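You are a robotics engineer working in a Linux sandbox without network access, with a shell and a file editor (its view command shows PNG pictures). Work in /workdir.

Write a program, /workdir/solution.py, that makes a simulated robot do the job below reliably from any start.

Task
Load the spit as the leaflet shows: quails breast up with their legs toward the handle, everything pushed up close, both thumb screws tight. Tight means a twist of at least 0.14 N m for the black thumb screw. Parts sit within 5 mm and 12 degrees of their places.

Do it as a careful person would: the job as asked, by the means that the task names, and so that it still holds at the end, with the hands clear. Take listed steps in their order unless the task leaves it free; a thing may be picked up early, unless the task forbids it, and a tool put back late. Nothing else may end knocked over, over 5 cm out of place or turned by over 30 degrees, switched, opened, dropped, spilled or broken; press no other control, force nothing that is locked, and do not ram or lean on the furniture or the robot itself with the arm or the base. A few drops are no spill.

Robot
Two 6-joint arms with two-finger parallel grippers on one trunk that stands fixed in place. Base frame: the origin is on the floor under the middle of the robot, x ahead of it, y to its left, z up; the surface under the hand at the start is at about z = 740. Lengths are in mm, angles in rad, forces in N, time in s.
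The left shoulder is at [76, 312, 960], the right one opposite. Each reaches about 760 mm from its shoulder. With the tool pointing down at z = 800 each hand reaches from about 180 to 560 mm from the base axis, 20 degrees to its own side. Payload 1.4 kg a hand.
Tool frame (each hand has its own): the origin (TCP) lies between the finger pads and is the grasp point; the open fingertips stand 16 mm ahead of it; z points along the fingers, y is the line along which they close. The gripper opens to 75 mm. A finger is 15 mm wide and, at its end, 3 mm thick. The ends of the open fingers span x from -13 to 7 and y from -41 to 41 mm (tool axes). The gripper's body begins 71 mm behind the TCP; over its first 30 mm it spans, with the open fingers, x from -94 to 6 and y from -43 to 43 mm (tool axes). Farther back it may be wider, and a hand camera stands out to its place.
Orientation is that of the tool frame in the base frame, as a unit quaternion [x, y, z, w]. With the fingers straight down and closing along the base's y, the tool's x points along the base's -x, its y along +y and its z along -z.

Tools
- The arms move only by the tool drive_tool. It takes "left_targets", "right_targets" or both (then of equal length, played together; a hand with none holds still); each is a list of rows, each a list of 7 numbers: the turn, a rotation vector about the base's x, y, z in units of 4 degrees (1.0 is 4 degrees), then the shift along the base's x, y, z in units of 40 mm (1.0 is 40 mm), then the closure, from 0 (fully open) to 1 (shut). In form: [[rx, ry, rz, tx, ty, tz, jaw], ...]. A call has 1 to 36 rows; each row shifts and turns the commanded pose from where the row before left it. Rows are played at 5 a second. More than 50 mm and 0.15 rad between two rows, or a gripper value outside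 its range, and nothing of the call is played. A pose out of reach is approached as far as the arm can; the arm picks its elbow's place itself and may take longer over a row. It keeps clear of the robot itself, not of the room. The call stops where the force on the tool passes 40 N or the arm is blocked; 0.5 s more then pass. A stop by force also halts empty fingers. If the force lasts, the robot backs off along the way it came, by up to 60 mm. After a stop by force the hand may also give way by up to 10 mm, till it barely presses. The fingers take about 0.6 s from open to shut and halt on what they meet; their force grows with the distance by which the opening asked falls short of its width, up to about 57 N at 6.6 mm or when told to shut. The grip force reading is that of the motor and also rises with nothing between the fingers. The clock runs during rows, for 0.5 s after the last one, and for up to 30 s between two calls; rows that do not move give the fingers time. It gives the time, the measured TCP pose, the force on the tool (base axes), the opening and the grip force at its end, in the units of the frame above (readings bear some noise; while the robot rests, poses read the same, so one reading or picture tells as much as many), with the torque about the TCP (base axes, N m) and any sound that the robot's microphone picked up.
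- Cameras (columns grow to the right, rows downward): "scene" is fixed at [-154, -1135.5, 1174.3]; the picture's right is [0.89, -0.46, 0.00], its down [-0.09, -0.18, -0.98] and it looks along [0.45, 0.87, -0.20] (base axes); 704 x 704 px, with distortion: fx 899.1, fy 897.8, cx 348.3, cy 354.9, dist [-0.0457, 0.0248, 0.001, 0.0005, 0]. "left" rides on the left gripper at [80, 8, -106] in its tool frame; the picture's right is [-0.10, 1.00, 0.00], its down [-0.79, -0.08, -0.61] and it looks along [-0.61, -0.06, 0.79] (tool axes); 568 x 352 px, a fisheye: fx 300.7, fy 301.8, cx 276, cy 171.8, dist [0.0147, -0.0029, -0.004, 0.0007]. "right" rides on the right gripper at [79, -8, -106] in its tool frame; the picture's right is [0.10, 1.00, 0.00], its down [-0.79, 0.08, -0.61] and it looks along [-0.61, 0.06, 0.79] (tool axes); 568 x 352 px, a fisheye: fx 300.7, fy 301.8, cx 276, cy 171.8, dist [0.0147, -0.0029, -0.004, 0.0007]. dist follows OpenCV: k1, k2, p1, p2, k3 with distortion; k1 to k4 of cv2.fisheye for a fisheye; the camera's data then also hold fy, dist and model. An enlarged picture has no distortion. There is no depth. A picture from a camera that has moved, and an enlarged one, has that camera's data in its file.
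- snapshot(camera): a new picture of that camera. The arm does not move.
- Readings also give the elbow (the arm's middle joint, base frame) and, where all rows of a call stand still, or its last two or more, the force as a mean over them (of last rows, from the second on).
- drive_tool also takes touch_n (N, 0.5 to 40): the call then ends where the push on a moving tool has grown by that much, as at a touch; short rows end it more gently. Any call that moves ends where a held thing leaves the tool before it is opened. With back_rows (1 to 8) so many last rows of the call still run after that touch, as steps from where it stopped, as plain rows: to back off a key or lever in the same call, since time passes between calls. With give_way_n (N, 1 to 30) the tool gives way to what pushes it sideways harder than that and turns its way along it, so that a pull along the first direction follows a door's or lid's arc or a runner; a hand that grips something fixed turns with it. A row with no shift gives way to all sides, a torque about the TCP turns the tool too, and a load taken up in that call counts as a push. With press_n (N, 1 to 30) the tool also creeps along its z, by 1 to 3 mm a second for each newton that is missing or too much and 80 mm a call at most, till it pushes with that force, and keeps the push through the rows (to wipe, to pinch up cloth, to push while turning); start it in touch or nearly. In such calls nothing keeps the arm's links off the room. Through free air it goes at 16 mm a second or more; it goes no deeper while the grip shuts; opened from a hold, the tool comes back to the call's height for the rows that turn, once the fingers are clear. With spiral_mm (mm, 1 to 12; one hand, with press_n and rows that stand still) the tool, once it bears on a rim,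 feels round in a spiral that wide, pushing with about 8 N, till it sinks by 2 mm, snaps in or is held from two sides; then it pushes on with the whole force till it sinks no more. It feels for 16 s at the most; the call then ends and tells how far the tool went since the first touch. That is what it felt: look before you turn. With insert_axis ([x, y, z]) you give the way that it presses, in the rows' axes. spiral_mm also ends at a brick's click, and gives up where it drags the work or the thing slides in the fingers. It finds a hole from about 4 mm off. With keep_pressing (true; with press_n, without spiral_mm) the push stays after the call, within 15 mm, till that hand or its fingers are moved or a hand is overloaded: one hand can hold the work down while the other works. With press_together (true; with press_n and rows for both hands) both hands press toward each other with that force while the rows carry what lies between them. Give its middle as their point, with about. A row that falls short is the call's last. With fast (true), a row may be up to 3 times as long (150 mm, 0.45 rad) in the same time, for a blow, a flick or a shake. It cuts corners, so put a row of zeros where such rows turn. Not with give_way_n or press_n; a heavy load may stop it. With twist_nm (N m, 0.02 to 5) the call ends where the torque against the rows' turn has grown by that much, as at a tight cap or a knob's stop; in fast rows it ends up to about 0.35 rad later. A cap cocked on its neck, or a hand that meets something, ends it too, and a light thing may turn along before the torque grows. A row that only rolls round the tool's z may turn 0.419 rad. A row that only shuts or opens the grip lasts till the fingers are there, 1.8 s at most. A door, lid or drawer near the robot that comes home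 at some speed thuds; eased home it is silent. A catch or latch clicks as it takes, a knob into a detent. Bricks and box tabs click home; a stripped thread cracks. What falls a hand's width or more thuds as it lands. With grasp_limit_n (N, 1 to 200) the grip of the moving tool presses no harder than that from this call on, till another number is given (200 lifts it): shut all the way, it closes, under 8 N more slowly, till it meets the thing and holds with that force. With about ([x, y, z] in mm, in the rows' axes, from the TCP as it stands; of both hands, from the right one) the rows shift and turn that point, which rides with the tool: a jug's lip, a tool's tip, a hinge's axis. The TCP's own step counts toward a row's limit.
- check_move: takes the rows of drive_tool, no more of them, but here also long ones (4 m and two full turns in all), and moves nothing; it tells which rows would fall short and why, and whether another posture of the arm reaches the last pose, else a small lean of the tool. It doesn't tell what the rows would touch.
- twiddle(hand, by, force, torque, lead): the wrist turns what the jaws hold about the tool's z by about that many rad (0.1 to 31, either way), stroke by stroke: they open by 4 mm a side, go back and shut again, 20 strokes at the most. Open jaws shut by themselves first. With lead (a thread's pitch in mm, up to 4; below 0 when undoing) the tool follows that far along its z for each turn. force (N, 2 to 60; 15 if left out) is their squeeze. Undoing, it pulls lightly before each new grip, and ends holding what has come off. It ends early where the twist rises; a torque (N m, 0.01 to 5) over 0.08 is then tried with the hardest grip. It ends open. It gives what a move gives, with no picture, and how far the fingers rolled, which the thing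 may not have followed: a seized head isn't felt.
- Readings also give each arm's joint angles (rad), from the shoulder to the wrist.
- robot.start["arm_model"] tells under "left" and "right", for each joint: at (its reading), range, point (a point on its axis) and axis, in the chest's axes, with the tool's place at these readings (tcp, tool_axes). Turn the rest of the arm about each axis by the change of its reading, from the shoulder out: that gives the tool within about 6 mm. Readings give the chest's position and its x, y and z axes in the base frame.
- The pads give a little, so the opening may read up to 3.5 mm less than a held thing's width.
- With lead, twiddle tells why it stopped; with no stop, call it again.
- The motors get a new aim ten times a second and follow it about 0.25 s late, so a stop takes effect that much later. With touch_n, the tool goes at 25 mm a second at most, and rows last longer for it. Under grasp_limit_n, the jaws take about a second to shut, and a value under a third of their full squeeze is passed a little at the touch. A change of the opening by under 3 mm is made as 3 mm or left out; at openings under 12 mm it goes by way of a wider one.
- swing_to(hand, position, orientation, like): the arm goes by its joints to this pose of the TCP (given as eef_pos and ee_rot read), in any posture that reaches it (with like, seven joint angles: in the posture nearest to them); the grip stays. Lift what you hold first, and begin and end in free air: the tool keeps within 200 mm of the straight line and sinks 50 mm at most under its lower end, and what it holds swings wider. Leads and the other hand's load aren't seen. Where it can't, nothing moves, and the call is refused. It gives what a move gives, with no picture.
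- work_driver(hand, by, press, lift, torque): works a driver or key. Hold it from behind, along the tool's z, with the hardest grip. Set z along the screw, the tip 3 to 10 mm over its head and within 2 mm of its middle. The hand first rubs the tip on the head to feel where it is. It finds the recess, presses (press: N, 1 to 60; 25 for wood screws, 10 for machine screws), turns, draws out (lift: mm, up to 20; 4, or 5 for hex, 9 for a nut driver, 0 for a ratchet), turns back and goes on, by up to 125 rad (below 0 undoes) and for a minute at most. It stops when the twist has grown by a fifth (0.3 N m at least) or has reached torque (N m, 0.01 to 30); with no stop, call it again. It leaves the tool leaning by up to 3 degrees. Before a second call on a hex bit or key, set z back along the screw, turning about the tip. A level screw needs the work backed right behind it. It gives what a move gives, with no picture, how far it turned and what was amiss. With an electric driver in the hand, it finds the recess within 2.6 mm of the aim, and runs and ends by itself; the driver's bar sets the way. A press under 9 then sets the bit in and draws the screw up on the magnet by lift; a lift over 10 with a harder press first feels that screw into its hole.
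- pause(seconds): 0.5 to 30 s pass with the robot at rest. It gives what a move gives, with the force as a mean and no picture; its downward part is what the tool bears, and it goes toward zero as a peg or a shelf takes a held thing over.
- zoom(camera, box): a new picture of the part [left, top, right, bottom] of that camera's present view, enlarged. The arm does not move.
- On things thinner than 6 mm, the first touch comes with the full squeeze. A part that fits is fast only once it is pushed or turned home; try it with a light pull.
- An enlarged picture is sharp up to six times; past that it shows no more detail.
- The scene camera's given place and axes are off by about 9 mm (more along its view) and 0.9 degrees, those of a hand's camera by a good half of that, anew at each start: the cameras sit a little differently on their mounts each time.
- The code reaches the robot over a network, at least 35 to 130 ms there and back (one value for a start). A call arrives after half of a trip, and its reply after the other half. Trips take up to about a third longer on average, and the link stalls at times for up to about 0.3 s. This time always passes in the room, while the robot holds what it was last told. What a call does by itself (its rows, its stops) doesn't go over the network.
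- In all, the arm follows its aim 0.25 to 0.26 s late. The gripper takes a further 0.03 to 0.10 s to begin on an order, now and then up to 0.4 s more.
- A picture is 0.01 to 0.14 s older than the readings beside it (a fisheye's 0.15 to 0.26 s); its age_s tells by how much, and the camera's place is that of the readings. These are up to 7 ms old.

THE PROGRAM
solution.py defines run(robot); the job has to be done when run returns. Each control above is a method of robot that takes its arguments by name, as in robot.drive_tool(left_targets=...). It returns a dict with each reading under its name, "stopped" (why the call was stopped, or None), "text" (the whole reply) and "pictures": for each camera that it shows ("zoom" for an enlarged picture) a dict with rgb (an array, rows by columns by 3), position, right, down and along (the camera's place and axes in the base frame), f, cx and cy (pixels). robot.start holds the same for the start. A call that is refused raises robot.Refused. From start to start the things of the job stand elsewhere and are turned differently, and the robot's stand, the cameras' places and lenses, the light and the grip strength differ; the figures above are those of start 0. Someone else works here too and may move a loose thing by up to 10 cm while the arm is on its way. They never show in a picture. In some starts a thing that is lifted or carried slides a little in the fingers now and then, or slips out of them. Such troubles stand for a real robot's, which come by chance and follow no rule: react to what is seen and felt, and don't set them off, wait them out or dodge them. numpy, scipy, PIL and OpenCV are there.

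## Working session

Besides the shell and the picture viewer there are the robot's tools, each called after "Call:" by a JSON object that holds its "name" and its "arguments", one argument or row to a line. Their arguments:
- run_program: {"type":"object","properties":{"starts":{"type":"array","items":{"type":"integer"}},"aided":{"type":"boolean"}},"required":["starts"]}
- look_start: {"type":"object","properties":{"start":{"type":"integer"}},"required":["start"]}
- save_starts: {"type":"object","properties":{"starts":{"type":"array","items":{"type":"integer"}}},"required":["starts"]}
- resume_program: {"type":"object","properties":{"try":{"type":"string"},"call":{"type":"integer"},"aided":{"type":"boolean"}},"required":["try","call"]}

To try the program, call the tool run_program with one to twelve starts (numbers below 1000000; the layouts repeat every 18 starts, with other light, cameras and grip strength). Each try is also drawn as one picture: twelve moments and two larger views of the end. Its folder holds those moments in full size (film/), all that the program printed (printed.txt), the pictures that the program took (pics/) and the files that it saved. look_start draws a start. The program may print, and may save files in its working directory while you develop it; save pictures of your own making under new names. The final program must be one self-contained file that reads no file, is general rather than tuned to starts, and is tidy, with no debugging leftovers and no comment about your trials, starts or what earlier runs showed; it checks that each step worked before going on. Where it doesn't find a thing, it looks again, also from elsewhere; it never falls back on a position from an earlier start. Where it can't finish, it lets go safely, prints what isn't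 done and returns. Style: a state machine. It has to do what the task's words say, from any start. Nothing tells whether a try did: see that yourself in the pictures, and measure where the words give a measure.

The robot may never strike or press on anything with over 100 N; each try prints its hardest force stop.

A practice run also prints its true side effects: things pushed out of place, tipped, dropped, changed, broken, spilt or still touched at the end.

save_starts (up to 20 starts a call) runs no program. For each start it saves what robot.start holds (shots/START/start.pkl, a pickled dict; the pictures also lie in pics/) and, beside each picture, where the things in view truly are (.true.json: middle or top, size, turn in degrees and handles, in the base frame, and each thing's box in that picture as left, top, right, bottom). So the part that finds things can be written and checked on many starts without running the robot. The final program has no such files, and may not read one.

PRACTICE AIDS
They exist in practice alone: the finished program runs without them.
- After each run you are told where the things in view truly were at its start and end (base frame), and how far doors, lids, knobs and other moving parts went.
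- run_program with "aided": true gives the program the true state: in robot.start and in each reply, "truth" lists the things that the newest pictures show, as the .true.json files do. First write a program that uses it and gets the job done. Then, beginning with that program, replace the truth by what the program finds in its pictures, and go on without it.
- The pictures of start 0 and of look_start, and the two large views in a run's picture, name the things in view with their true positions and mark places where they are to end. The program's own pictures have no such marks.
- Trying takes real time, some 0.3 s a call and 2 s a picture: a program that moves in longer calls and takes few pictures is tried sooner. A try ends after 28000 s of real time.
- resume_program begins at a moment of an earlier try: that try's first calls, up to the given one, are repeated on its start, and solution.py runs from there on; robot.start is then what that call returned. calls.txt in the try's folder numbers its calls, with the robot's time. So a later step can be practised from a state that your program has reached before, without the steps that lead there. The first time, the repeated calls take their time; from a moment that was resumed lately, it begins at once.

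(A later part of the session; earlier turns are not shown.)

```bash
cd /workdir && cat src/k_rod.py
```

```text
# ---------------------------------------------------------------------------
# Working along the rod (s: mm from the collar)
# ---------------------------------------------------------------------------
Step = collections.namedtuple("Step", "name seat flip entry")
Step.__doc__ = """entry: how far before its seat a part meets the tines or the quail before it."""
LEAFLET_STEPS = [Step("bearing", 12, UNTURNED, 0), Step("end fork", 35, UNTURNED, 0), Step("quail", 93, UNTURNED, 35),
                 Step("double fork", 147, UNTURNED, 20), Step("quail", 201, UNTURNED, 35),
                 Step("double fork", 255, UNTURNED, 20), Step("quail", 309, UNTURNED, 35),
                 Step("end fork", 367, HALF_TURN, 20), Step("handle", 430, UNTURNED, 0)]
QUAIL_REAR_WALLS, QUAIL_SAG, QUAIL_MIDDLE = 29.0, 1.5, 4.5 * EZ
TIPPED, WEDGED = 0.2, 0.49  # Off the rod's middle a quail rolls until its slot wedges on the rod.


def poor_view(arm, tool):
    """How badly a hand at a pose in a quail's frame sees how the quail lies across the rod."""
    look = -unit((tool @ arm.mount)[:3, 3])[0]
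    return 4 * max(look - 0.63, 0) + 2 * max(-look - 0.25, 0) + 4 * max(abs(np.arctan2(tool[1, 2], -tool[2, 2])) - 0.87, 0)


def rolled(angle):
    return pose(turn(angle * EX))


class Loader(Finder):
    """Threading parts onto the rod and pushing them home."""

    def __init__(self, robot):
        super().__init__(robot)
        self.loaded = []

    @property
    def along(self):
        return self.rod.T[:3, 0]

    def slot(self, s, aside=0.0, height=0.0):
        return self.rod.T @ pose(None, (s, aside, height))

    def on_rod(self, T):
        return inverse(self.rod.T) @ T

    def station(self, T):
        return self.on_rod(T)[0, 3]

    def roll(self, T):
        return np.arcsin(self.on_rod(T)[2, 1])

    def across_sight(self, eye):
        return unit(np.cross(eye - self.rod.place, self.along))

    def rod_error(self, view, s, covers):
        """How far across the line of sight a view shows the rod from its known place."""
        stations = np.arange(max(s - 130, 2), min(s + 130, self.length - POINT_LENGTH), 1.5)
        across, shifts = self.across_sight(view.eye), np.arange(-22, 23) * 0.25
        eye, scores, lines = apply(inverse(self.rod.T), view.eye), -0.004 * shifts ** 2, 0
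        for corner in square(0, 4, 4):
            points = apply(self.rod.T, stations[:, None] * EX + corner)
            keep = view.shows(view.project(points), 4) & ((eye * corner).max() > 20)
            for thing in covers:
                keep[keep] = ~thing.hides(points[keep], view.eye, 1.5)
            if keep.sum() >= 7:
                pixels = view.project(points[keep, None] + shifts[:, None] * across)
                normals = unit(view.project(points[keep] + self.along) - view.project(points[keep]))[:, ::-1] * [1, -1]
                slopes = sample(view.slopes(max(0.9, 0.3 * view.scale(points[keep].mean(0)))), pixels)
                strength = norm(np.einsum("nskc,nk->nsc", slopes.reshape(*pixels.shape, 3), normals))
                crest = strength / np.maximum(cv2.dilate(strength, np.ones((1, 7), np.uint8)), 1e-6)
                scores += (crest ** 2 * strength ** 2 / (strength ** 2 + FAINT_EDGE ** 2)).mean(0)
                lines += 1
        return across * shifts[scores.argmax()] * (lines > 1 and scores.max() > 0.45 * lines)

    def fit_on_rod(self, name, T, views, reach):
        """The pose of a part on the rod, up to reach mm along it from T, and the share of its edges that were found."""
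        seen, axes, yaws = self.on_rod(T), self.rod.T[:3, :3].T, [pose(turn(yaw * EZ)) for yaw in (0, -0.07, 0.07)]
        if name != "quail":
            flip = max((a @ b for a in (UNTURNED, HALF_TURN) for b in QUARTER_ROLLS), key=lambda T: np.trace(T.T @ seen))
            return locate(name, [self.slot(seen[0, 3]) @ yaw @ flip for yaw in yaws], grid([reach, 0, 0], 1.0) @ axes, views,
                          (0.1, 0.02, 0.07, 4, 0.5, 0.5))
        near, far, fits = self.roll(T) + np.array([0, -0.2, 0.2]), np.array([0, -WEDGED, WEDGED]), []
        for rolls in (near, far) if len(views) == 1 else (np.r_[near, far],):
            if not any(found > 0.46 for _, found in fits):
                guesses = [self.slot(seen[0, 3], -10 * roll, -QUAIL_SAG) @ yaw @ rolled(roll) for roll in rolls for yaw in yaws]
                fits.append(locate(name, guesses, grid([reach, 9, 3], 1.4) @ axes, views, (0.15, 0.025, 0.1, 5, 5, 4.5)))
        return max(fits, key=lambda fit: fit[1] + 0.05 * (fit is fits[0]))

    def against_rod(self, arm, T, view):
        """The held part's pose T, corrected by how far the view shows the rod from its known place."""
        return shifted(T, -self.rod_error(view, self.station(T), self.loaded + [Thing("", arm.held.shape, T)]))

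    def sight(self, arm):
        """Measures where the held quail is on the rod, and takes that into the grasp if it is seen well."""
        view = self.view_of_hold(arm)
        T, found = self.fit_on_rod("quail", arm.held_pose, [view], 22)
        if found > 0.42:
            T, inward = self.against_rod(arm, T, view), np.cross(self.along, self.across_sight(view.eye))
            T = turned(T, (np.clip(self.roll(T), -WEDGED, WEDGED) - self.roll(T)) * self.along, apply(T, QUAIL_MIDDLE))
            T = shifted(T, inward * (inward @ difference(arm.held_pose, T)[3:]))  # One view tells little of depth,
            sag, slant = 0.8 * QUAIL_SAG * (abs(self.roll(T)) < TIPPED), inward @ T[:3, 2]  # but the rod is in the slot.
            miss = apply(inverse(T), self.slot(self.station(T))[:3, 3])[2] - sag
            arm.grasp = inverse(shifted(T, inward * miss * slant / max(slant ** 2, 0.4))) @ arm.tool

    def seat(self, step):
        """Where the next part comes to a stop, going by the part before it or, for the handle, by the rod's point."""
        if step.name == "handle":
            return step.seat + self.length - ROD_LENGTH
        return step.seat + (self.station(self.loaded[-1].T) - LEAFLET_STEPS[len(self.loaded) - 1].seat if self.loaded else 0)

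    def anchor(self, arm):
        """Takes into the grasp that the rod runs through the middle of the held part."""
        T = arm.held_pose
        arm.grasp = inverse(pose(T[:3, :3], self.slot(self.station(T))[:3, 3])) @ arm.tool

    def stops(self, step):
        """Where a part waits before the point, and where it is safely on the rod."""
        lead = -apply(step.flip, kind_of(step.name).shape.corners)[:, 0].min()
        return self.length + lead + 22, max(self.length - 32, step.seat)

    def can_pass(self, arm, tool, width, name, margin=0.09):
        """Whether a hand at work on the rod reaches a pose, can draw back from it, and clears what lies on the table."""
        ignored = [thing for thing in self.world.things if thing.low[2] > TABLE + 40 or thing is arm.held or
                   (name == "handle" and thing.name in PARTS)]
        return all(arm.reach(backed(tool, back), margin) is not None for back in (0, 25)) and \
            self.world.gap(hand_at(tool, width + 8), ignored, 5.0) > 2.5

    def rod_mounts(self, step):
        kind, mounts = kind_of(step.name), []
        waiting, safe = self.stops(step)
        for arm, option in itertools.product(self.arms, kind.mounts):
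            if all(self.can_pass(arm, self.slot(s) @ option.T, option.width, step.name, 0.1)
                   for s in np.linspace(waiting, safe - 8, 4)):
                cost = option.cost + 4 * abs(option.T[0, 2]) * (step.name == "quail")  # Held aslant, a quail pivots.
                mounts += [Mount(arm, option._replace(T=inverse(flip) @ option.T, cost=cost), flip)
                           for flip in (step.flip @ alike for alike in kind.alike)]
        return mounts

    def off_rod(self, T):
        return norm(self.on_rod(T)[1:3, 3])

    def work_in(self, arm, step, flip, s):
        """With the rod's point in the held part: rolls it, a little more each time, until the square section goes in."""
        rolls = (0, 0.14, -0.14, 0.3, -0.3, 0.55, 0.78, -0.78, -0.55)
        for roll in rolls[:{"quail": 1, "end fork": 5, "double fork": 5}.get(step.name)]:
            grasp = inverse(flip) @ pose(turn(roll * EX)) @ flip @ arm.grasp
            start = self.slot(s, *self.on_rod(arm.held_pose)[1:3, 3] * 0.7) @ flip @ grasp
            if self.can_pass(arm, start, arm.width, step.name, 0.04):
                arm.glide(start, 8)
                if arm.slide(start, -self.along, 17, 9, 9) > 13:
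                    arm.grasp = grasp
                    return True
        return False

    def thread(self, arm, step, flip):
        """Brings the held part over the rod's point."""
        waiting, safe = self.stops(step)
        mouth = self.length + kind_of(step.name).half
        self.go(arm, self.slot(waiting) @ flip @ arm.grasp)
        for lift in (0, 1.5, -1.5):
            arm.glide_toward(self.slot(mouth + 9) @ flip @ arm.grasp, 12)
            view = self.check_hold(arm)
            arm.grasp = inverse(self.against_rod(arm, arm.held_pose, view)) @ arm.tool
            start = self.slot(mouth + 5, 0, lift) @ flip @ arm.grasp
            arm.glide_toward(start, 5)
            arm.settle(start, 1.3, 4, [self.along])
            got = arm.slide(start, -self.along, 32, 4, 11)
            if got > 14 and self.off_rod(arm.held_pose) < 7 and (got > 28 or self.work_in(arm, step, flip, mouth - 12)):
                arm.slide(self.slot(mouth - 27) @ flip @ arm.grasp, -self.along, mouth - 27 - safe, 9, 25)
                if self.station(arm.held_pose) < safe + 8 and self.off_rod(arm.held_pose) < 8:
                    return
            arm.slide(arm.tool, self.along, mouth + 5 - self.station(arm.held_pose), 6, 25)
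        if step.name == "handle":  # Its outside does not tell how its square socket lies: the other way, then.
            arm.grasp = pose(turn(np.pi / 4 * EX)) @ arm.grasp
        raise Trouble("the %s does not go onto the rod" % step.name)

    def farthest(self, arm, option, width, name, s, goal):
        """How far toward the goal an arm can take a grip, given in the rod's frame."""
        while s > goal and self.can_pass(arm, self.slot(max(s - 4, goal)) @ option, width, name):
            s -= 4
        return max(s, goal)

    def least_roll(self, arm, s, roll, grasp, width):
        """The roll to which a hand can bring a quail on the rod back toward level."""
        return next((share * roll for share in (0, 0.25, 0.5, 0.7)
                     if self.can_pass(arm, self.slot(s) @ rolled(share * roll) @ grasp, width, "quail", 0.06)), roll)

    def best_reach(self, thing, options, s, goal, back=0.0, roll=0.0):
        """The arm and the grip that get a part farthest toward the goal, and how far that is.

        The grip must also do for drawing the part back by so many mm, and for undoing a roll."""
        skip, ranked = [self.rod, thing] + self.loaded, []
        for arm, option in itertools.product(self.arms, options):
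            cost, grasp = grip_cost(self.world, arm, self.slot(s), option, skip), rolled(-roll) @ option.T
            left = self.least_roll(arm, s, roll, grasp, option.width) if roll and np.isfinite(cost) else 0.0
            tool = rolled(left) @ grasp
            if np.isfinite(cost) and abs(left) <= 0.8 * abs(roll) and \
                    (not back or self.can_pass(arm, self.slot(s + back) @ tool, option.width, thing.name)):
                end = self.farthest(arm, tool, option.width, thing.name, s, goal)
                if self.world.gap(hand_at(self.slot(end) @ tool, option.width + 8), skip, 3.0) > 2 and \
                        (roll or end <= max(s - 8, goal)):
                    cost += 0.04 * (end - goal) + (end > goal) + poor_view(arm, tool) * (thing.name == "quail")
                    ranked.append((cost + 6 * abs(left), len(ranked), arm, option, end))
        if not ranked:
            raise Trouble("no hand reaches the %s on the rod" % thing.name)
        return min(ranked)[2:]

    def regrip(self, thing, step, flip, back=0.0):
        """Takes hold of a part that is on the rod; returns the arm."""
        s, options = self.station(thing.T), kind_of(step.name).mounts
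        if step.name != "quail":
            arm, option, _ = self.best_reach(thing, options, s, min(s, step.seat - 6), back)
            thing.put(self.slot(s) @ flip)
            self.take(arm, thing, option._replace(T=inverse(flip) @ option.T, spare=18 if s > step.seat + 22 else 9), look=False)
            arm.grasp = inverse(flip) @ option.T
            return arm
        roll = self.roll(thing.T) * (abs(self.roll(thing.T)) > TIPPED)
        options = options + [option._replace(T=rolled(roll) @ option.T) for option in options if roll]
        arm, option, _ = self.best_reach(thing, options, s, min(s, step.seat - 6), back, roll)
        tool = shifted(self.slot(0) @ option.T, apply(thing.T, QUAIL_MIDDLE) - apply(self.rod.T, QUAIL_MIDDLE))
        self.take(arm, thing, option._replace(T=inverse(thing.T) @ tool, spare=18))
        self.sight(arm)
        self.roll_back(arm)
        return arm

    def roll_back(self, arm):
        """Rolls a held quail that has tipped back toward level, as far as the hand can, and onto the rod's middle."""
        s, roll = self.station(arm.held_pose), self.roll(arm.held_pose)
        if abs(roll) > 0.5 * TIPPED:
            arm.glide_toward(self.slot(s) @ rolled(self.least_roll(arm, s, roll, arm.grasp, arm.width)) @ arm.grasp, 10)
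            self.sight(arm)

    def carry(self, arm, step, flip):
        """Takes the held part along the rod; tells whether this hand can go on to its seat."""
        soft, s = step.name == "quail", self.station(arm.held_pose)
        if soft:
            flip = rolled(self.least_roll(arm, s, self.roll(arm.held_pose), arm.grasp, arm.width))
        else:
            self.anchor(arm)
        end = self.farthest(arm, flip @ arm.grasp, arm.width, step.name, s, step.seat - 6)
        stop = max(end, self.seat(step) + (step.entry + 8 if step.entry else -6 if step.name == "handle" else 16))
        if s > stop + 3:
            arm.slide(self.slot(s, 0, -QUAIL_SAG * soft) @ flip @ arm.grasp, -self.along, s - stop, 6, free=s - step.seat)
        if soft:
            self.roll_back(arm)
            end = self.farthest(arm, arm.grasp, arm.width, step.name, stop, step.seat - 6)
            if abs(self.roll(arm.held_pose)) > TIPPED or (s > stop + 30 and poor_view(arm, arm.grasp) > 0.4):
                return False
        return end <= step.seat + (-2 if soft else 6) and self.station(arm.held_pose) < stop + 10

    def draw_back(self, arm, step, flip):
        """Draws the held part clear of the part before it."""
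        if step.name != "quail":
            self.anchor(arm)
        arm.slide(arm.tool, self.along, self.seat(step) + step.entry + 12 - self.station(arm.held_pose), 5, 12)

    def tines_aside(self, distance):
        """How far to the side the last part loaded points, at a distance behind its middle."""
        T = self.on_rod(self.loaded[-1].T)
        return T[1, 3] * (self.loaded[-1].name == "quail") + distance * T[1, 0] / T[0, 0]

    def spike(self, arm, step, offsets):
        """Pushes the held quail onto the tines and up to its seat, feeling for them at some offsets to the side."""
        first = self.seat(step) + step.entry + 6
        if self.station(arm.held_pose) > first - 16:
            for offset in offsets:
                aim = self.slot(first, self.tines_aside(44) + offset, -QUAIL_SAG)
                arm.glide(aim @ arm.grasp, 6)
                self.sight(arm)
                arm.settle(aim @ arm.grasp, 0.9, 4, [self.along, EZ])
                if arm.slide(aim @ arm.grasp, -self.along, 22, 3, 11) > 18:
                    arm.grasp = pose(None, 0.5 * offset * EY) @ arm.grasp
                    break
            else:
                return False
        s = self.station(arm.held_pose)
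        arm.slide(self.slot(s, 0, -QUAIL_SAG) @ arm.grasp, -self.along, s - step.seat + 8, 4, 12)
        return True

    def stab(self, arm, step, flip, offsets):
        """Pushes the held fork's tines into the quail before it, as far as the finger between them allows."""
        first = self.seat(step) + step.entry + 6
        for offset in offsets:
            pointing = pose(turn(-np.clip((self.tines_aside(QUAIL_REAR_WALLS) + offset) / 42, -0.12, 0.12) * EZ - 0.015 * EY))
            aim = self.slot(first) @ pointing @ flip
            self.anchor(arm)
            arm.glide(aim @ arm.grasp, 6)
            self.anchor(arm)
            arm.settle(aim @ arm.grasp, 0.9, 4, self.rod.T[:3, :3].T)
            self.anchor(arm)
            if arm.slide(aim @ arm.grasp, -self.along, step.entry - 1, 3, 10) > step.entry - 6:
                return True
        return False

    def leave_on_rod(self, arm, seated):
        """Lets go of a part on the rod. A quail tips unless it is first set down on the rod's middle."""
        soft = arm.held.name == "quail"
        if soft:
            arm.glide_toward(shifted(arm.tool, -2.5 * EZ), 3, load=np.r_[np.zeros(5), -1.0])
            if not seated:
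                self.sight(arm)
            s, _, height = self.on_rod(arm.held_pose)[:3, 3]
            roll = self.least_roll(arm, s, self.roll(arm.held_pose), arm.grasp, arm.width)
            goal = self.slot(s, -0.8 * arm.tool[:3, 2] @ self.rod.T[:3, 1], height) @ rolled(roll) @ arm.grasp
            if norm(difference(goal, arm.tool)[3:]) > 1.8:
                arm.glide_toward(shifted(goal, 2 * EZ), 4)
            arm.settle(goal, 1.2, 3, [self.along])
        self.let_go(arm, 22 if soft else 6 if seated else 10)

    def push_home(self, thing, step, flip, force):
        """Pushes a part along the rod with the tips of the shut fingers until it stops."""
        for _ in range(3):
            s = self.station(thing.T) + 8
            arm, option, end = self.best_reach(thing, fingertips(step.name), s, step.seat - 9)
            start = self.slot(s) @ option.T
            self.use(arm, 0)
            self.go(arm, backed(start, 25))
            arm.glide(start, 8)
            arm.settle(start, 1.5, 3, [self.along])
            got = arm.slide(start, -self.along, s - end, force, 12, free=s - step.seat - 3)
            thing.put(self.slot(s - got) @ flip)
            arm.withdraw(7 * self.along - 4 * arm.tool[:3, 2])
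            arm.withdraw(-25 * arm.tool[:3, 2])
            if got < s - end - 3 or end < step.seat - 4:
                return

    def measure_on_rod(self, things, reach=22):
        """Looks at neighbouring parts on the rod; the last of them may be reach mm from where it is thought to be."""
        ends = [self.station(things[0].T) - kind_of(things[0].name).half,
                self.station(things[-1].T) + kind_of(things[-1].name).half]
        middle, size = self.slot(np.mean(ends))[:3, 3], ends[1] - ends[0] + 45 + 2 * reach
        covers = list(dict.fromkeys(self.loaded + things))
        views = self.close_views(middle, size, 2, covers + [self.rod], wishes=[unit(self.rod.T[:3, 1] - 1.1 * EZ), -EZ])
        for view in views:
            view.T = shifted(view.T, -self.rod_error(view, np.mean(ends), covers))
        for thing in things[::-1]:
            self.world.screen(views, thing.place, view_size(thing) / 2, [thing] + [self.rod] * (thing.name == "quail"))
            T, found = self.fit_on_rod(thing.name, thing.T, views, reach if thing is things[-1] else 14)
            if found > kind_of(thing.name).sure + 0.05 * (thing.name == "quail"):
                thing.put(T)
            elif thing is things[-1]:
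                raise Missing("the %s is not seen on the rod" % thing.name)

    def seek_on_rod(self, thing, step, flip):
        """Looks for a part along the free length of the rod, first where it is thought to be."""
        thought, s = thing.T, self.station(thing.T)
        others = [other for other in np.arange(step.seat + 25, self.length + 25, 65) if abs(other - s) > 12]
        for station in [s] + sorted(others, key=lambda other: abs(other - s)):
            thing.put(self.slot(station) @ flip)
            with contextlib.suppress(Missing):
                return self.measure_on_rod([thing], 36)
        thing.put(thought)
        raise Missing("the %s is not on the rod" % thing.name)

    def sits_level(self, thing):
        T = self.on_rod(thing.T)
        return thing.name != "quail" or (abs(self.roll(thing.T)) < TIPPED and abs(T[1, 3]) < 3.8 and abs(T[1, 0]) < 0.14)
```

```bash
cd /workdir && cat src/b_robot.py
```

```text
# ---------------------------------------------------------------------------
# Cameras
# ---------------------------------------------------------------------------
class View:
    """A picture with the calibrated pose of its camera."""

    def __init__(self, picture, T):
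        self.rgb = picture["rgb"]
        self.T = T
        self.focal = np.array([picture["f"], picture.get("fy", picture["f"])], float)
        self.centre = np.array([picture["cx"], picture["cy"]], float)
        self.dist = picture["dist"] if picture.get("model") == "fisheye" else None
        self.size = np.array(self.rgb.shape[1::-1])
        self.blind = np.zeros(self.rgb.shape[:2], bool)
        self.screens = []

    @property
    def eye(self):
        return self.T[:3, 3]

    def scale(self, point):
        """Pixels to a millimetre at a point."""
        return self.focal[0] / norm(point - self.eye)

    def slopes(self, blur):
        """Change of log brightness over one blur width: along columns and rows, for each colour."""
        return self._slopes(2 ** (round(2 * np.log2(blur)) / 2))

    @functools.lru_cache(maxsize=10)
    def _slopes(self, blur):
        smooth = cv2.GaussianBlur(np.log(self.rgb.astype(np.float32) + 25), (0, 0), blur)
        return np.concatenate([cv2.Sobel(smooth, -1, *way, ksize=1, scale=blur / 2) for way in ((1, 0), (0, 1))], 2)

    def _fisheye(self, angle):
        return 1 + sum(k * angle ** (2 * i + 2) for i, k in enumerate(self.dist))

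    def project(self, points):
        local = (np.asarray(points, float) - self.eye) @ self.T[:3, :3]
        if self.dist is None:
            scale = 1 / np.maximum(local[..., 2], 1e-3)
        else:
            radius = np.maximum(norm(local[..., :2]), 1e-9)
            angle = np.minimum(np.arctan2(radius, local[..., 2]), 1.5)
            scale = angle * self._fisheye(angle) / radius
        return local[..., :2] * scale[..., None] * self.focal + self.centre

    def local_rays(self, pixels):
        xy = (np.asarray(pixels, float) - self.centre) / self.focal
        if self.dist is None:
            return unit(np.concatenate([xy, np.ones_like(xy[..., :1])], -1))
        radius = angle = np.maximum(norm(xy), 1e-9)
        for _ in range(5):
            angle = radius / self._fisheye(angle)
        return np.concatenate([xy * (np.sin(angle) / radius)[..., None], np.cos(angle)[..., None]], -1)

    def cover(self, things, above=0.0, border=1.2):
        """Marks the part of the picture that things take up as blind, but for pieces that are not above a height."""
        mask = self.blind.astype(np.uint8)
        for thing in things:
            for corners in thing.shape.pieces:
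                corners = apply(thing.T, corners)
                if ((corners - self.eye) @ self.T[:3, 2]).min() > 10 and corners[:, 2].max() > above:
                    hull = cv2.convexHull(np.clip(self.project(corners), -9000, 9000).astype(np.int32))
                    cv2.fillConvexPoly(mask, hull, 1)
                    cv2.polylines(mask, [hull], True, 1, 1 + int(2 * border * self.scale(thing.place)))
        self.blind = mask > 0

    def shows(self, pixels, border=2):
        """Which pixels lie in the picture and are not hidden by the hand."""
        inside = ((pixels >= border) & (pixels < self.size - 1 - border)).all(-1)
        index = np.where(inside[..., None], np.rint(pixels), 0).astype(int)
        return inside & ~self.blind[index[..., 1], index[..., 0]]


def camera_pose(picture):
    axes = np.array([picture["right"], picture["down"], picture["along"]], float).T
    return pose(Rotation.from_matrix(axes).as_matrix(), picture["position"])


# ---------------------------------------------------------------------------
# Arms: soft joints with friction and backlash, driven through Cartesian rows
# ---------------------------------------------------------------------------
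FRICTION = np.array([[7.2, 8.2, 8.6, 20.2, 16.3, 15.3], [0, 2.4, 1.9, 3.6, 7.5, 0]]) * 1e-3  # rad, and rad for each N m
SAG = np.array([[0, -1.1, -5.5, 0, 0, 0], [0, -0.5, 0.5, 0, -4.2, 0]]) * 1e-3
BACKLASH = deg([0.19, 0.07, 0.0, 0.04, 0.09, 0.08])
STIFFNESS = np.array([75.0, 75.0, 75.0, 10.0, 10.0, 10.0])
GIVE = deg([0.0, 0.07, 0.045, 0.5, 0.55, 0.0])
WORKING_POSTURE = np.array([0.0, 0.3, 1.8, 1.04, np.pi / 2, 0.0])
FULL_OPENING = 75.0


class Arm:
    """One arm. Its poses and joint angles are the true ones, after calibration."""

    def __init__(self, robot, name, side):
        self.robot, self.name, self.side, self.partner = robot, name, side, None
        self.motors = np.delete(robot.start["arm_model"][name]["at"], 2)
        self.command = forward(self.motors, side)
        self.aim = self.motors.copy()
        self.wide_picture = robot.start["pictures"][name]
        self.nominal_mount = inverse(self.command) @ camera_pose(self.wide_picture)
        self.set_calibration(np.zeros(19))
        self.play = np.zeros(6)
        self.own_lag, self.recent_lag = np.zeros((2, 6)), np.zeros(6)
        self.way, self.taut, self.strain = np.zeros(6), np.zeros(6), np.zeros(6)
        self.opening = self.width = FULL_OPENING
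        self.stopped, self.in_step, self.rested, self.calls = None, False, False, 0
        self.held, self.grasp, self.held_width, self.taken_at = None, None, 0.0, None

    def set_calibration(self, values):
        """Six joint offsets, the camera's mount, the shoulder's turn, the tool's shift and the amount of backlash."""
        self.calibration, self.offsets, self.slack = values, values[:6], 1 + values[18]
        self.mount = self.nominal_mount @ pose(turn(values[6:9]), values[9:12])
        self.base = turned(np.eye(4), values[12:15], shoulder(self.side))
        exact, offset = (forward(WORKING_POSTURE + share * self.offsets, self.side)[:3, 3] for share in (0, 1))
        self.shift = exact - offset + values[15:18]

    def shift_at(self, q):
        """The tool's shift makes up for the joint offsets in the working posture; it fades as the arm stretches."""
        bend = (q[2] - ELBOW_BEND) / 2
        x, y, z = self.shift
        lengthwise = np.sin(q[1] + bend) * (x * np.cos(q[0]) - y * self.side * np.sin(q[0])) + z * np.cos(q[1] + bend)
        return self.shift * min(1, 36 * np.sin(bend) / max(abs(lengthwise), 1e-6))

    def joints_for(self, motors, play):
        q = motors + self.offsets + play * self.slack
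        return q + GIVE * gravity_load(q, self.side)

    def motors_for(self, q):
        return q - self.offsets - GIVE * gravity_load(q - GIVE * gravity_load(q, self.side), self.side)

    def tool_at(self, q):
        return self.base @ shifted(forward(q, self.side), self.shift_at(q))

    @property
    def q(self):
        return self.joints_for(self.motors, self.play)

    @property
    def tool(self):
        return self.tool_at(self.q)

    @property
    def held_pose(self):
        return self.tool @ inverse(self.grasp)

    def reach(self, T, margin=0.07):
        """Joint angles for a tool pose, or None if a joint would be near its end."""
        T, shift = inverse(self.base) @ T, 0.3 * self.shift
        for _ in range(6):
            q = solve_joints(shifted(T, -shift), self.side)
            if q is None:
                return None
            used, shift = shift, self.shift_at(q)
            if norm(shift - used) < 0.1:
                break
        if q[2] < ELBOW_BEND + 0.22 + 2 * margin:
            return None
        motors = q - self.offsets
        return q if min((motors - JOINT_LOW).min(), (JOINT_HIGH - motors).min()) > margin else None

    # -- readings
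    def read(self, reply):
        motors = np.delete(reply[self.name + "_joint angles"], 2)
        self.play = np.clip(self.play - (motors - self.motors), -BACKLASH, BACKLASH)
        self.motors = motors
        self.width, self.stopped, self.rested = reply[self.name + "_width"], reply["stopped"], False

    def rest(self):
        """The joints creep on for a moment after a move, and pictures lag."""
        if not self.rested:
            self.read(self.robot.pause(seconds=0.5))
            self.rested = True

    def lose_aim(self, reason):
        """After a stop the robot aims at where the arm stands; that is known only roughly until the next swing."""
        self.stopped, self.in_step = reason, False
        self.aim, self.taut, self.strain = self.motors.copy(), np.zeros(6), np.zeros(6)
        self.command = forward(self.aim, self.side)

    def regain_aim(self):
        """Gives the robot an absolute aim, so that its rows count from a known pose again."""
        self.aim, self.taut = np.clip(self.motors, JOINT_LOW + 0.03, JOINT_HIGH - 0.03), np.zeros(6)
        self.command = forward(self.aim, self.side)
        try:
            self.read(self.robot.swing_to(hand=self.name, position=self.command[:3, 3].tolist(),
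                                          orientation=Rotation.from_matrix(self.command[:3, :3]).as_quat().tolist(),
                                          like=np.insert(self.aim, 2, 0).tolist()))
            self.in_step, self.calls = True, 0
        except self.robot.Refused:
            pass

    def keep_in_step(self):
        """In free air: regains the aim if it is lost, or if it may have drifted over many calls."""
        if not self.in_step or (self.calls > 35 and not self.held):
            self.regain_aim()

    def snapshot(self):
        self.rest()
        return self._view(self.robot.snapshot(camera=self.name)["pictures"][self.name])

    def zoom(self, point, size):
        """Enlarged picture of about so many mm round a point."""
        self.rest()
        wide = View(self.wide_picture, self.tool @ self.mount)
        half = np.clip(wide.focal[0] * size / 2 / norm(point - wide.eye), 40, wide.size[1] / 2 - 1)
        middle = np.clip(wide.project(point), half, wide.size - half - 0.01)
        box = [float(v) for v in np.r_[middle - half, middle + half]]
        return self._view(self.robot.zoom(camera=self.name, box=box)["pictures"]["zoom"])

    def _view(self, picture):
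        view = View(picture, self.tool @ self.mount)
        view.cover(hand_at(self.tool, self.width))
        return view

    # -- rows
    def lag_at(self, q, way):
        """How far each joint stays behind its aim when it comes to q, going its way (+1 or -1)."""
        load = gravity_load(q, self.side)
        own = np.where(way > 0, *self.own_lag) * np.abs(way)
        return SAG[0] + SAG[1] * load + way * (FRICTION[0] + FRICTION[1] * np.abs(load)) + own

    def aims_along(self, path, load=None):
        """Motor aims that make the joints follow a path in spite of their friction and backlash.

        load is the torque (N m) and force (N) that the tool is to exert by the end of the path."""
        aims = []
        previous = start = self.q
        lead = self.aim - self.strain - self.motors - self.play * self.slack
        first_strain, self.strain = self.strain, np.zeros(6)
        if load is not None:
            self.strain = jacobian(path[-1], self.side).T @ (load * [1, 1, 1, 1e-3, 1e-3, 1e-3]) / STIFFNESS
        for i, q in enumerate(path):
            moves = np.abs(q - previous) > 0.0011
            self.way = np.where(moves, np.sign(q - previous), self.way)
            self.taut = np.where((self.way == self.taut) & (np.abs(q - start) < 0.15), self.taut, 0)
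            lag = self.lag_at(q, self.way) + self.recent_lag * np.exp(-norm(q - start)) - 0.002 * self.way * (self.taut == 0)
            lead = np.where(moves, lag + self.way * BACKLASH * self.slack, lead)
            previous = np.where(moves, q, previous)
            strain = first_strain + (self.strain - first_strain) * (i + 1) / len(path)
            aims.append(self.motors_for(previous) + lead + strain)
        return aims

    def rows_to(self, aims, openings):
        """Rows of drive_tool that lead through the motor aims."""
        rows = []
        for aim, opening in zip(aims, openings):
            aim = np.clip(aim, JOINT_LOW + 0.01, JOINT_HIGH - 0.01)
            aim[2] = max(aim[2], ELBOW_BEND + 0.12)
            size = difference(forward(aim, self.side), self.command)
            count = int(max(norm(size[:3]) / 0.135, norm(size[3:]) / 45)) + 1
            for share in np.arange(1, count + 1) / count:
                T = forward(self.aim + (aim - self.aim) * share, self.side)
                step = difference(T, self.command)
                closure = float(np.clip(1 - opening / FULL_OPENING, 0, 1))
                rows.append([*map(float, step[:3] / deg(4)), *map(float, step[3:] / 40), closure])
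                self.command = T
            self.aim, self.opening = aim, opening
        return rows

    def learn_lag(self, before):
        """Notes how far each joint stays behind its aim after a move in free air."""
        step = self.motors - before
        self.recent_lag *= np.exp(-norm(step))
        surprise = np.clip(self.aim - self.motors - self.lag_at(self.q, self.way) - self.recent_lag, -0.02, 0.02)
        moved = step * self.way > 0.001
        stuck = ~moved & (surprise * self.way > -0.002) & (self.way != 0)
        self.own_lag += 0.08 * surprise * moved * [self.way > 0, self.way < 0]
        self.recent_lag += 0.6 * surprise * moved + (surprise + 0.0005 * self.way) * stuck
        self.own_lag, self.recent_lag = np.clip(self.own_lag, -0.012, 0.012), np.clip(self.recent_lag, -0.022, 0.022)
        self.taut = np.where(moved | stuck, self.way, self.taut)

    # -- paths
    def joint_path(self, goal, start=None):
        start = self.q if start is None else start
        marks = [forward(start + (goal - start) * s, self.side) for s in np.linspace(0, 1, 5)]
        steps = np.array([difference(b, a) for a, b in zip(marks, marks[1:])])
        rows = max(norm(steps[:, :3]).sum() / 0.12, norm(steps[:, 3:]).sum() / 39, np.abs(goal - start).max() / 0.15)
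        return [start + (goal - start) * s for s in eased(rows)]

    def straight_path(self, goal, step=12.0, start=None):
        start = self.tool if start is None else start
        d = difference(goal, start)
        rows = max(norm(d[3:]) / step, norm(d[:3]) * 200 / step)
        path = [self.reach(between(start, goal, s), 0.02) for s in eased(rows)]
        path = list(itertools.dropwhile(lambda q: q is None, path))
        if not path or any(q is None for q in path):
            raise Trouble("a straight move leaves the reach of the %s arm" % self.name)
        return path

    # -- moves
    def follow(self, path, load=None, opening=None, **options):
        opening = self.opening if opening is None else opening
        before = self.motors
        aims = self.aims_along(path, load)
        drive({self: self.rows_to(aims + aims[-1:], itertools.repeat(opening))}, **options)
        if load is None and not self.stopped:
            self.learn_lag(before)
        if self.held and self.stopped:
            self.read(self.robot.pause(seconds=1.0) | {"stopped": self.stopped})
        if self.held and self.width < 0.6 * self.held_width:
            thing, self.held = self.held, None
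            thing.put(self.held_pose)
            raise Missing("the %s has slipped out of the %s hand" % (thing.name, self.name))

    def settle(self, goal, tolerance=1.0, tries=6, loose=()):
        """Works the tool onto a pose, moving as few joints as will do, since each one sticks and slips.

        Along the directions in loose the place matters little. Returns the miss that is left."""
        weights = np.diag([90.0, 90.0, 90.0, 1.0, 1.0, 1.0])
        for direction in loose:
            weights[3:, 3:] -= 0.75 * np.outer(direction, direction)
        for attempt in range(tries + 1):
            miss = weights @ difference(goal, self.tool)
            if norm(miss) < tolerance or attempt == tries:
                return norm(miss)
            q, options = self.q, []
            effects = weights @ jacobian(q, self.side)
            for chosen in itertools.product((0, 1), repeat=6):
                step = np.linalg.lstsq(effects * chosen, miss, rcond=1e-6)[0]
                step /= max(1, np.abs(step).max() / 0.09, -step[2] / max(q[2] - ELBOW_BEND - 0.22, 1e-3))
                scatter = np.where(np.sign(step) == self.taut, 0.0018, 0.003) + np.maximum(0.004 - np.abs(step), 0)
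                options.append((norm(miss - effects @ step) ** 2 + ((effects * chosen * scatter) ** 2).sum(), step))
            self.follow([q + min(options[1:], key=lambda option: option[0])[1]])

    def glide(self, goal, step=12.0, **options):
        self.follow(self.straight_path(goal, step), **options)

    def slide(self, start, direction, distance, limit, step=10.0, free=0.0):
        """Moves the tool along a line from the pose start, pushing with at most limit N. Returns how far it got.

        Up to the distance free nothing is expected in the way."""
        force, stuck = 0.0, False
        done = (self.tool[:3, 3] - start[:3, 3]) @ direction
        while done < distance - 1.2:
            ahead = min(done + (3 if stuck else np.clip(free - done, step, 70 if self.held else 40)), distance)
            unloaded = ahead <= free and force < 1 and not self.held
            self.follow(self.straight_path(shifted(start, ahead * direction), np.clip((ahead - done) / 3, 5, 20)),
                        load=None if unloaded else np.r_[0, 0, 0, force * direction])
            before, done = done, (self.tool[:3, 3] - start[:3, 3]) @ direction
            stuck = done - before < 0.3 * (ahead - before)
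            if not self.in_step:
                self.regain_aim()
                break
            if stuck and force >= limit:
                break
            force = np.clip(force + (0.5 * limit if stuck else 0.15 * (ahead - done)), 0, limit)
        if force > 1:
            self.follow([self.q], load=np.zeros(6))
        return done

    def relax(self):
        """Takes the strain out of the joints, so that the hand stays put when it lets go."""
        self.strain, self.taut = np.zeros(6), np.zeros(6)
        drive({self: self.rows_to([self.motors + self.lag_at(self.q, np.zeros(6))], [self.opening])})

    def glide_toward(self, goal, step=8.0, **options):
        """Moves the tool as far toward a pose as the arm can reach."""
        for share in np.linspace(1, 0.1, 10):
            if self.reach(between(self.tool, goal, share), 0.03) is not None:
                return self.glide(between(self.tool, goal, share), step, **options)

    def withdraw(self, shift):
        self.glide_toward(shifted(self.tool, shift))

    def set_fingers(self, opening, **options):
        drive({self: self.rows_to([self.aim], [opening])}, **options)


def eased(rows):
    """Shares of a way, one for each row, that start and end gently."""
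    count = int(np.ceil(rows)) + (2 if rows > 2 else 0)
    speed = np.minimum(1, np.minimum(np.arange(1, count + 1), np.arange(count, 0, -1) - 0.4) / 2.2)
    return np.cumsum(speed) / speed.sum() if count > 1 else np.ones(1)


def drive(rows_of, **options):
    """Plays rows for one arm or both. A stop of one resets the aim of both."""
    count = max(map(len, rows_of.values()))
    padded = {arm: rows + [[0.0] * 6 + rows[-1][6:]] * (count - len(rows)) for arm, rows in rows_of.items()}
    robot = next(iter(rows_of)).robot
    for first in range(0, count, 36):
        reply = robot.drive_tool(**{arm.name + "_targets": rows[first:first + 36] for arm, rows in padded.items()},
                                 **options)
        for arm in rows_of:
            arm.read(reply)
            arm.calls += 1
        if reply["stopped"] or any("out of reach" in key for key in reply):
            for either in (arm, arm.partner):
                either.read(reply)
                either.lose_aim(reply["stopped"] or "out of reach")
            break
    return reply
```

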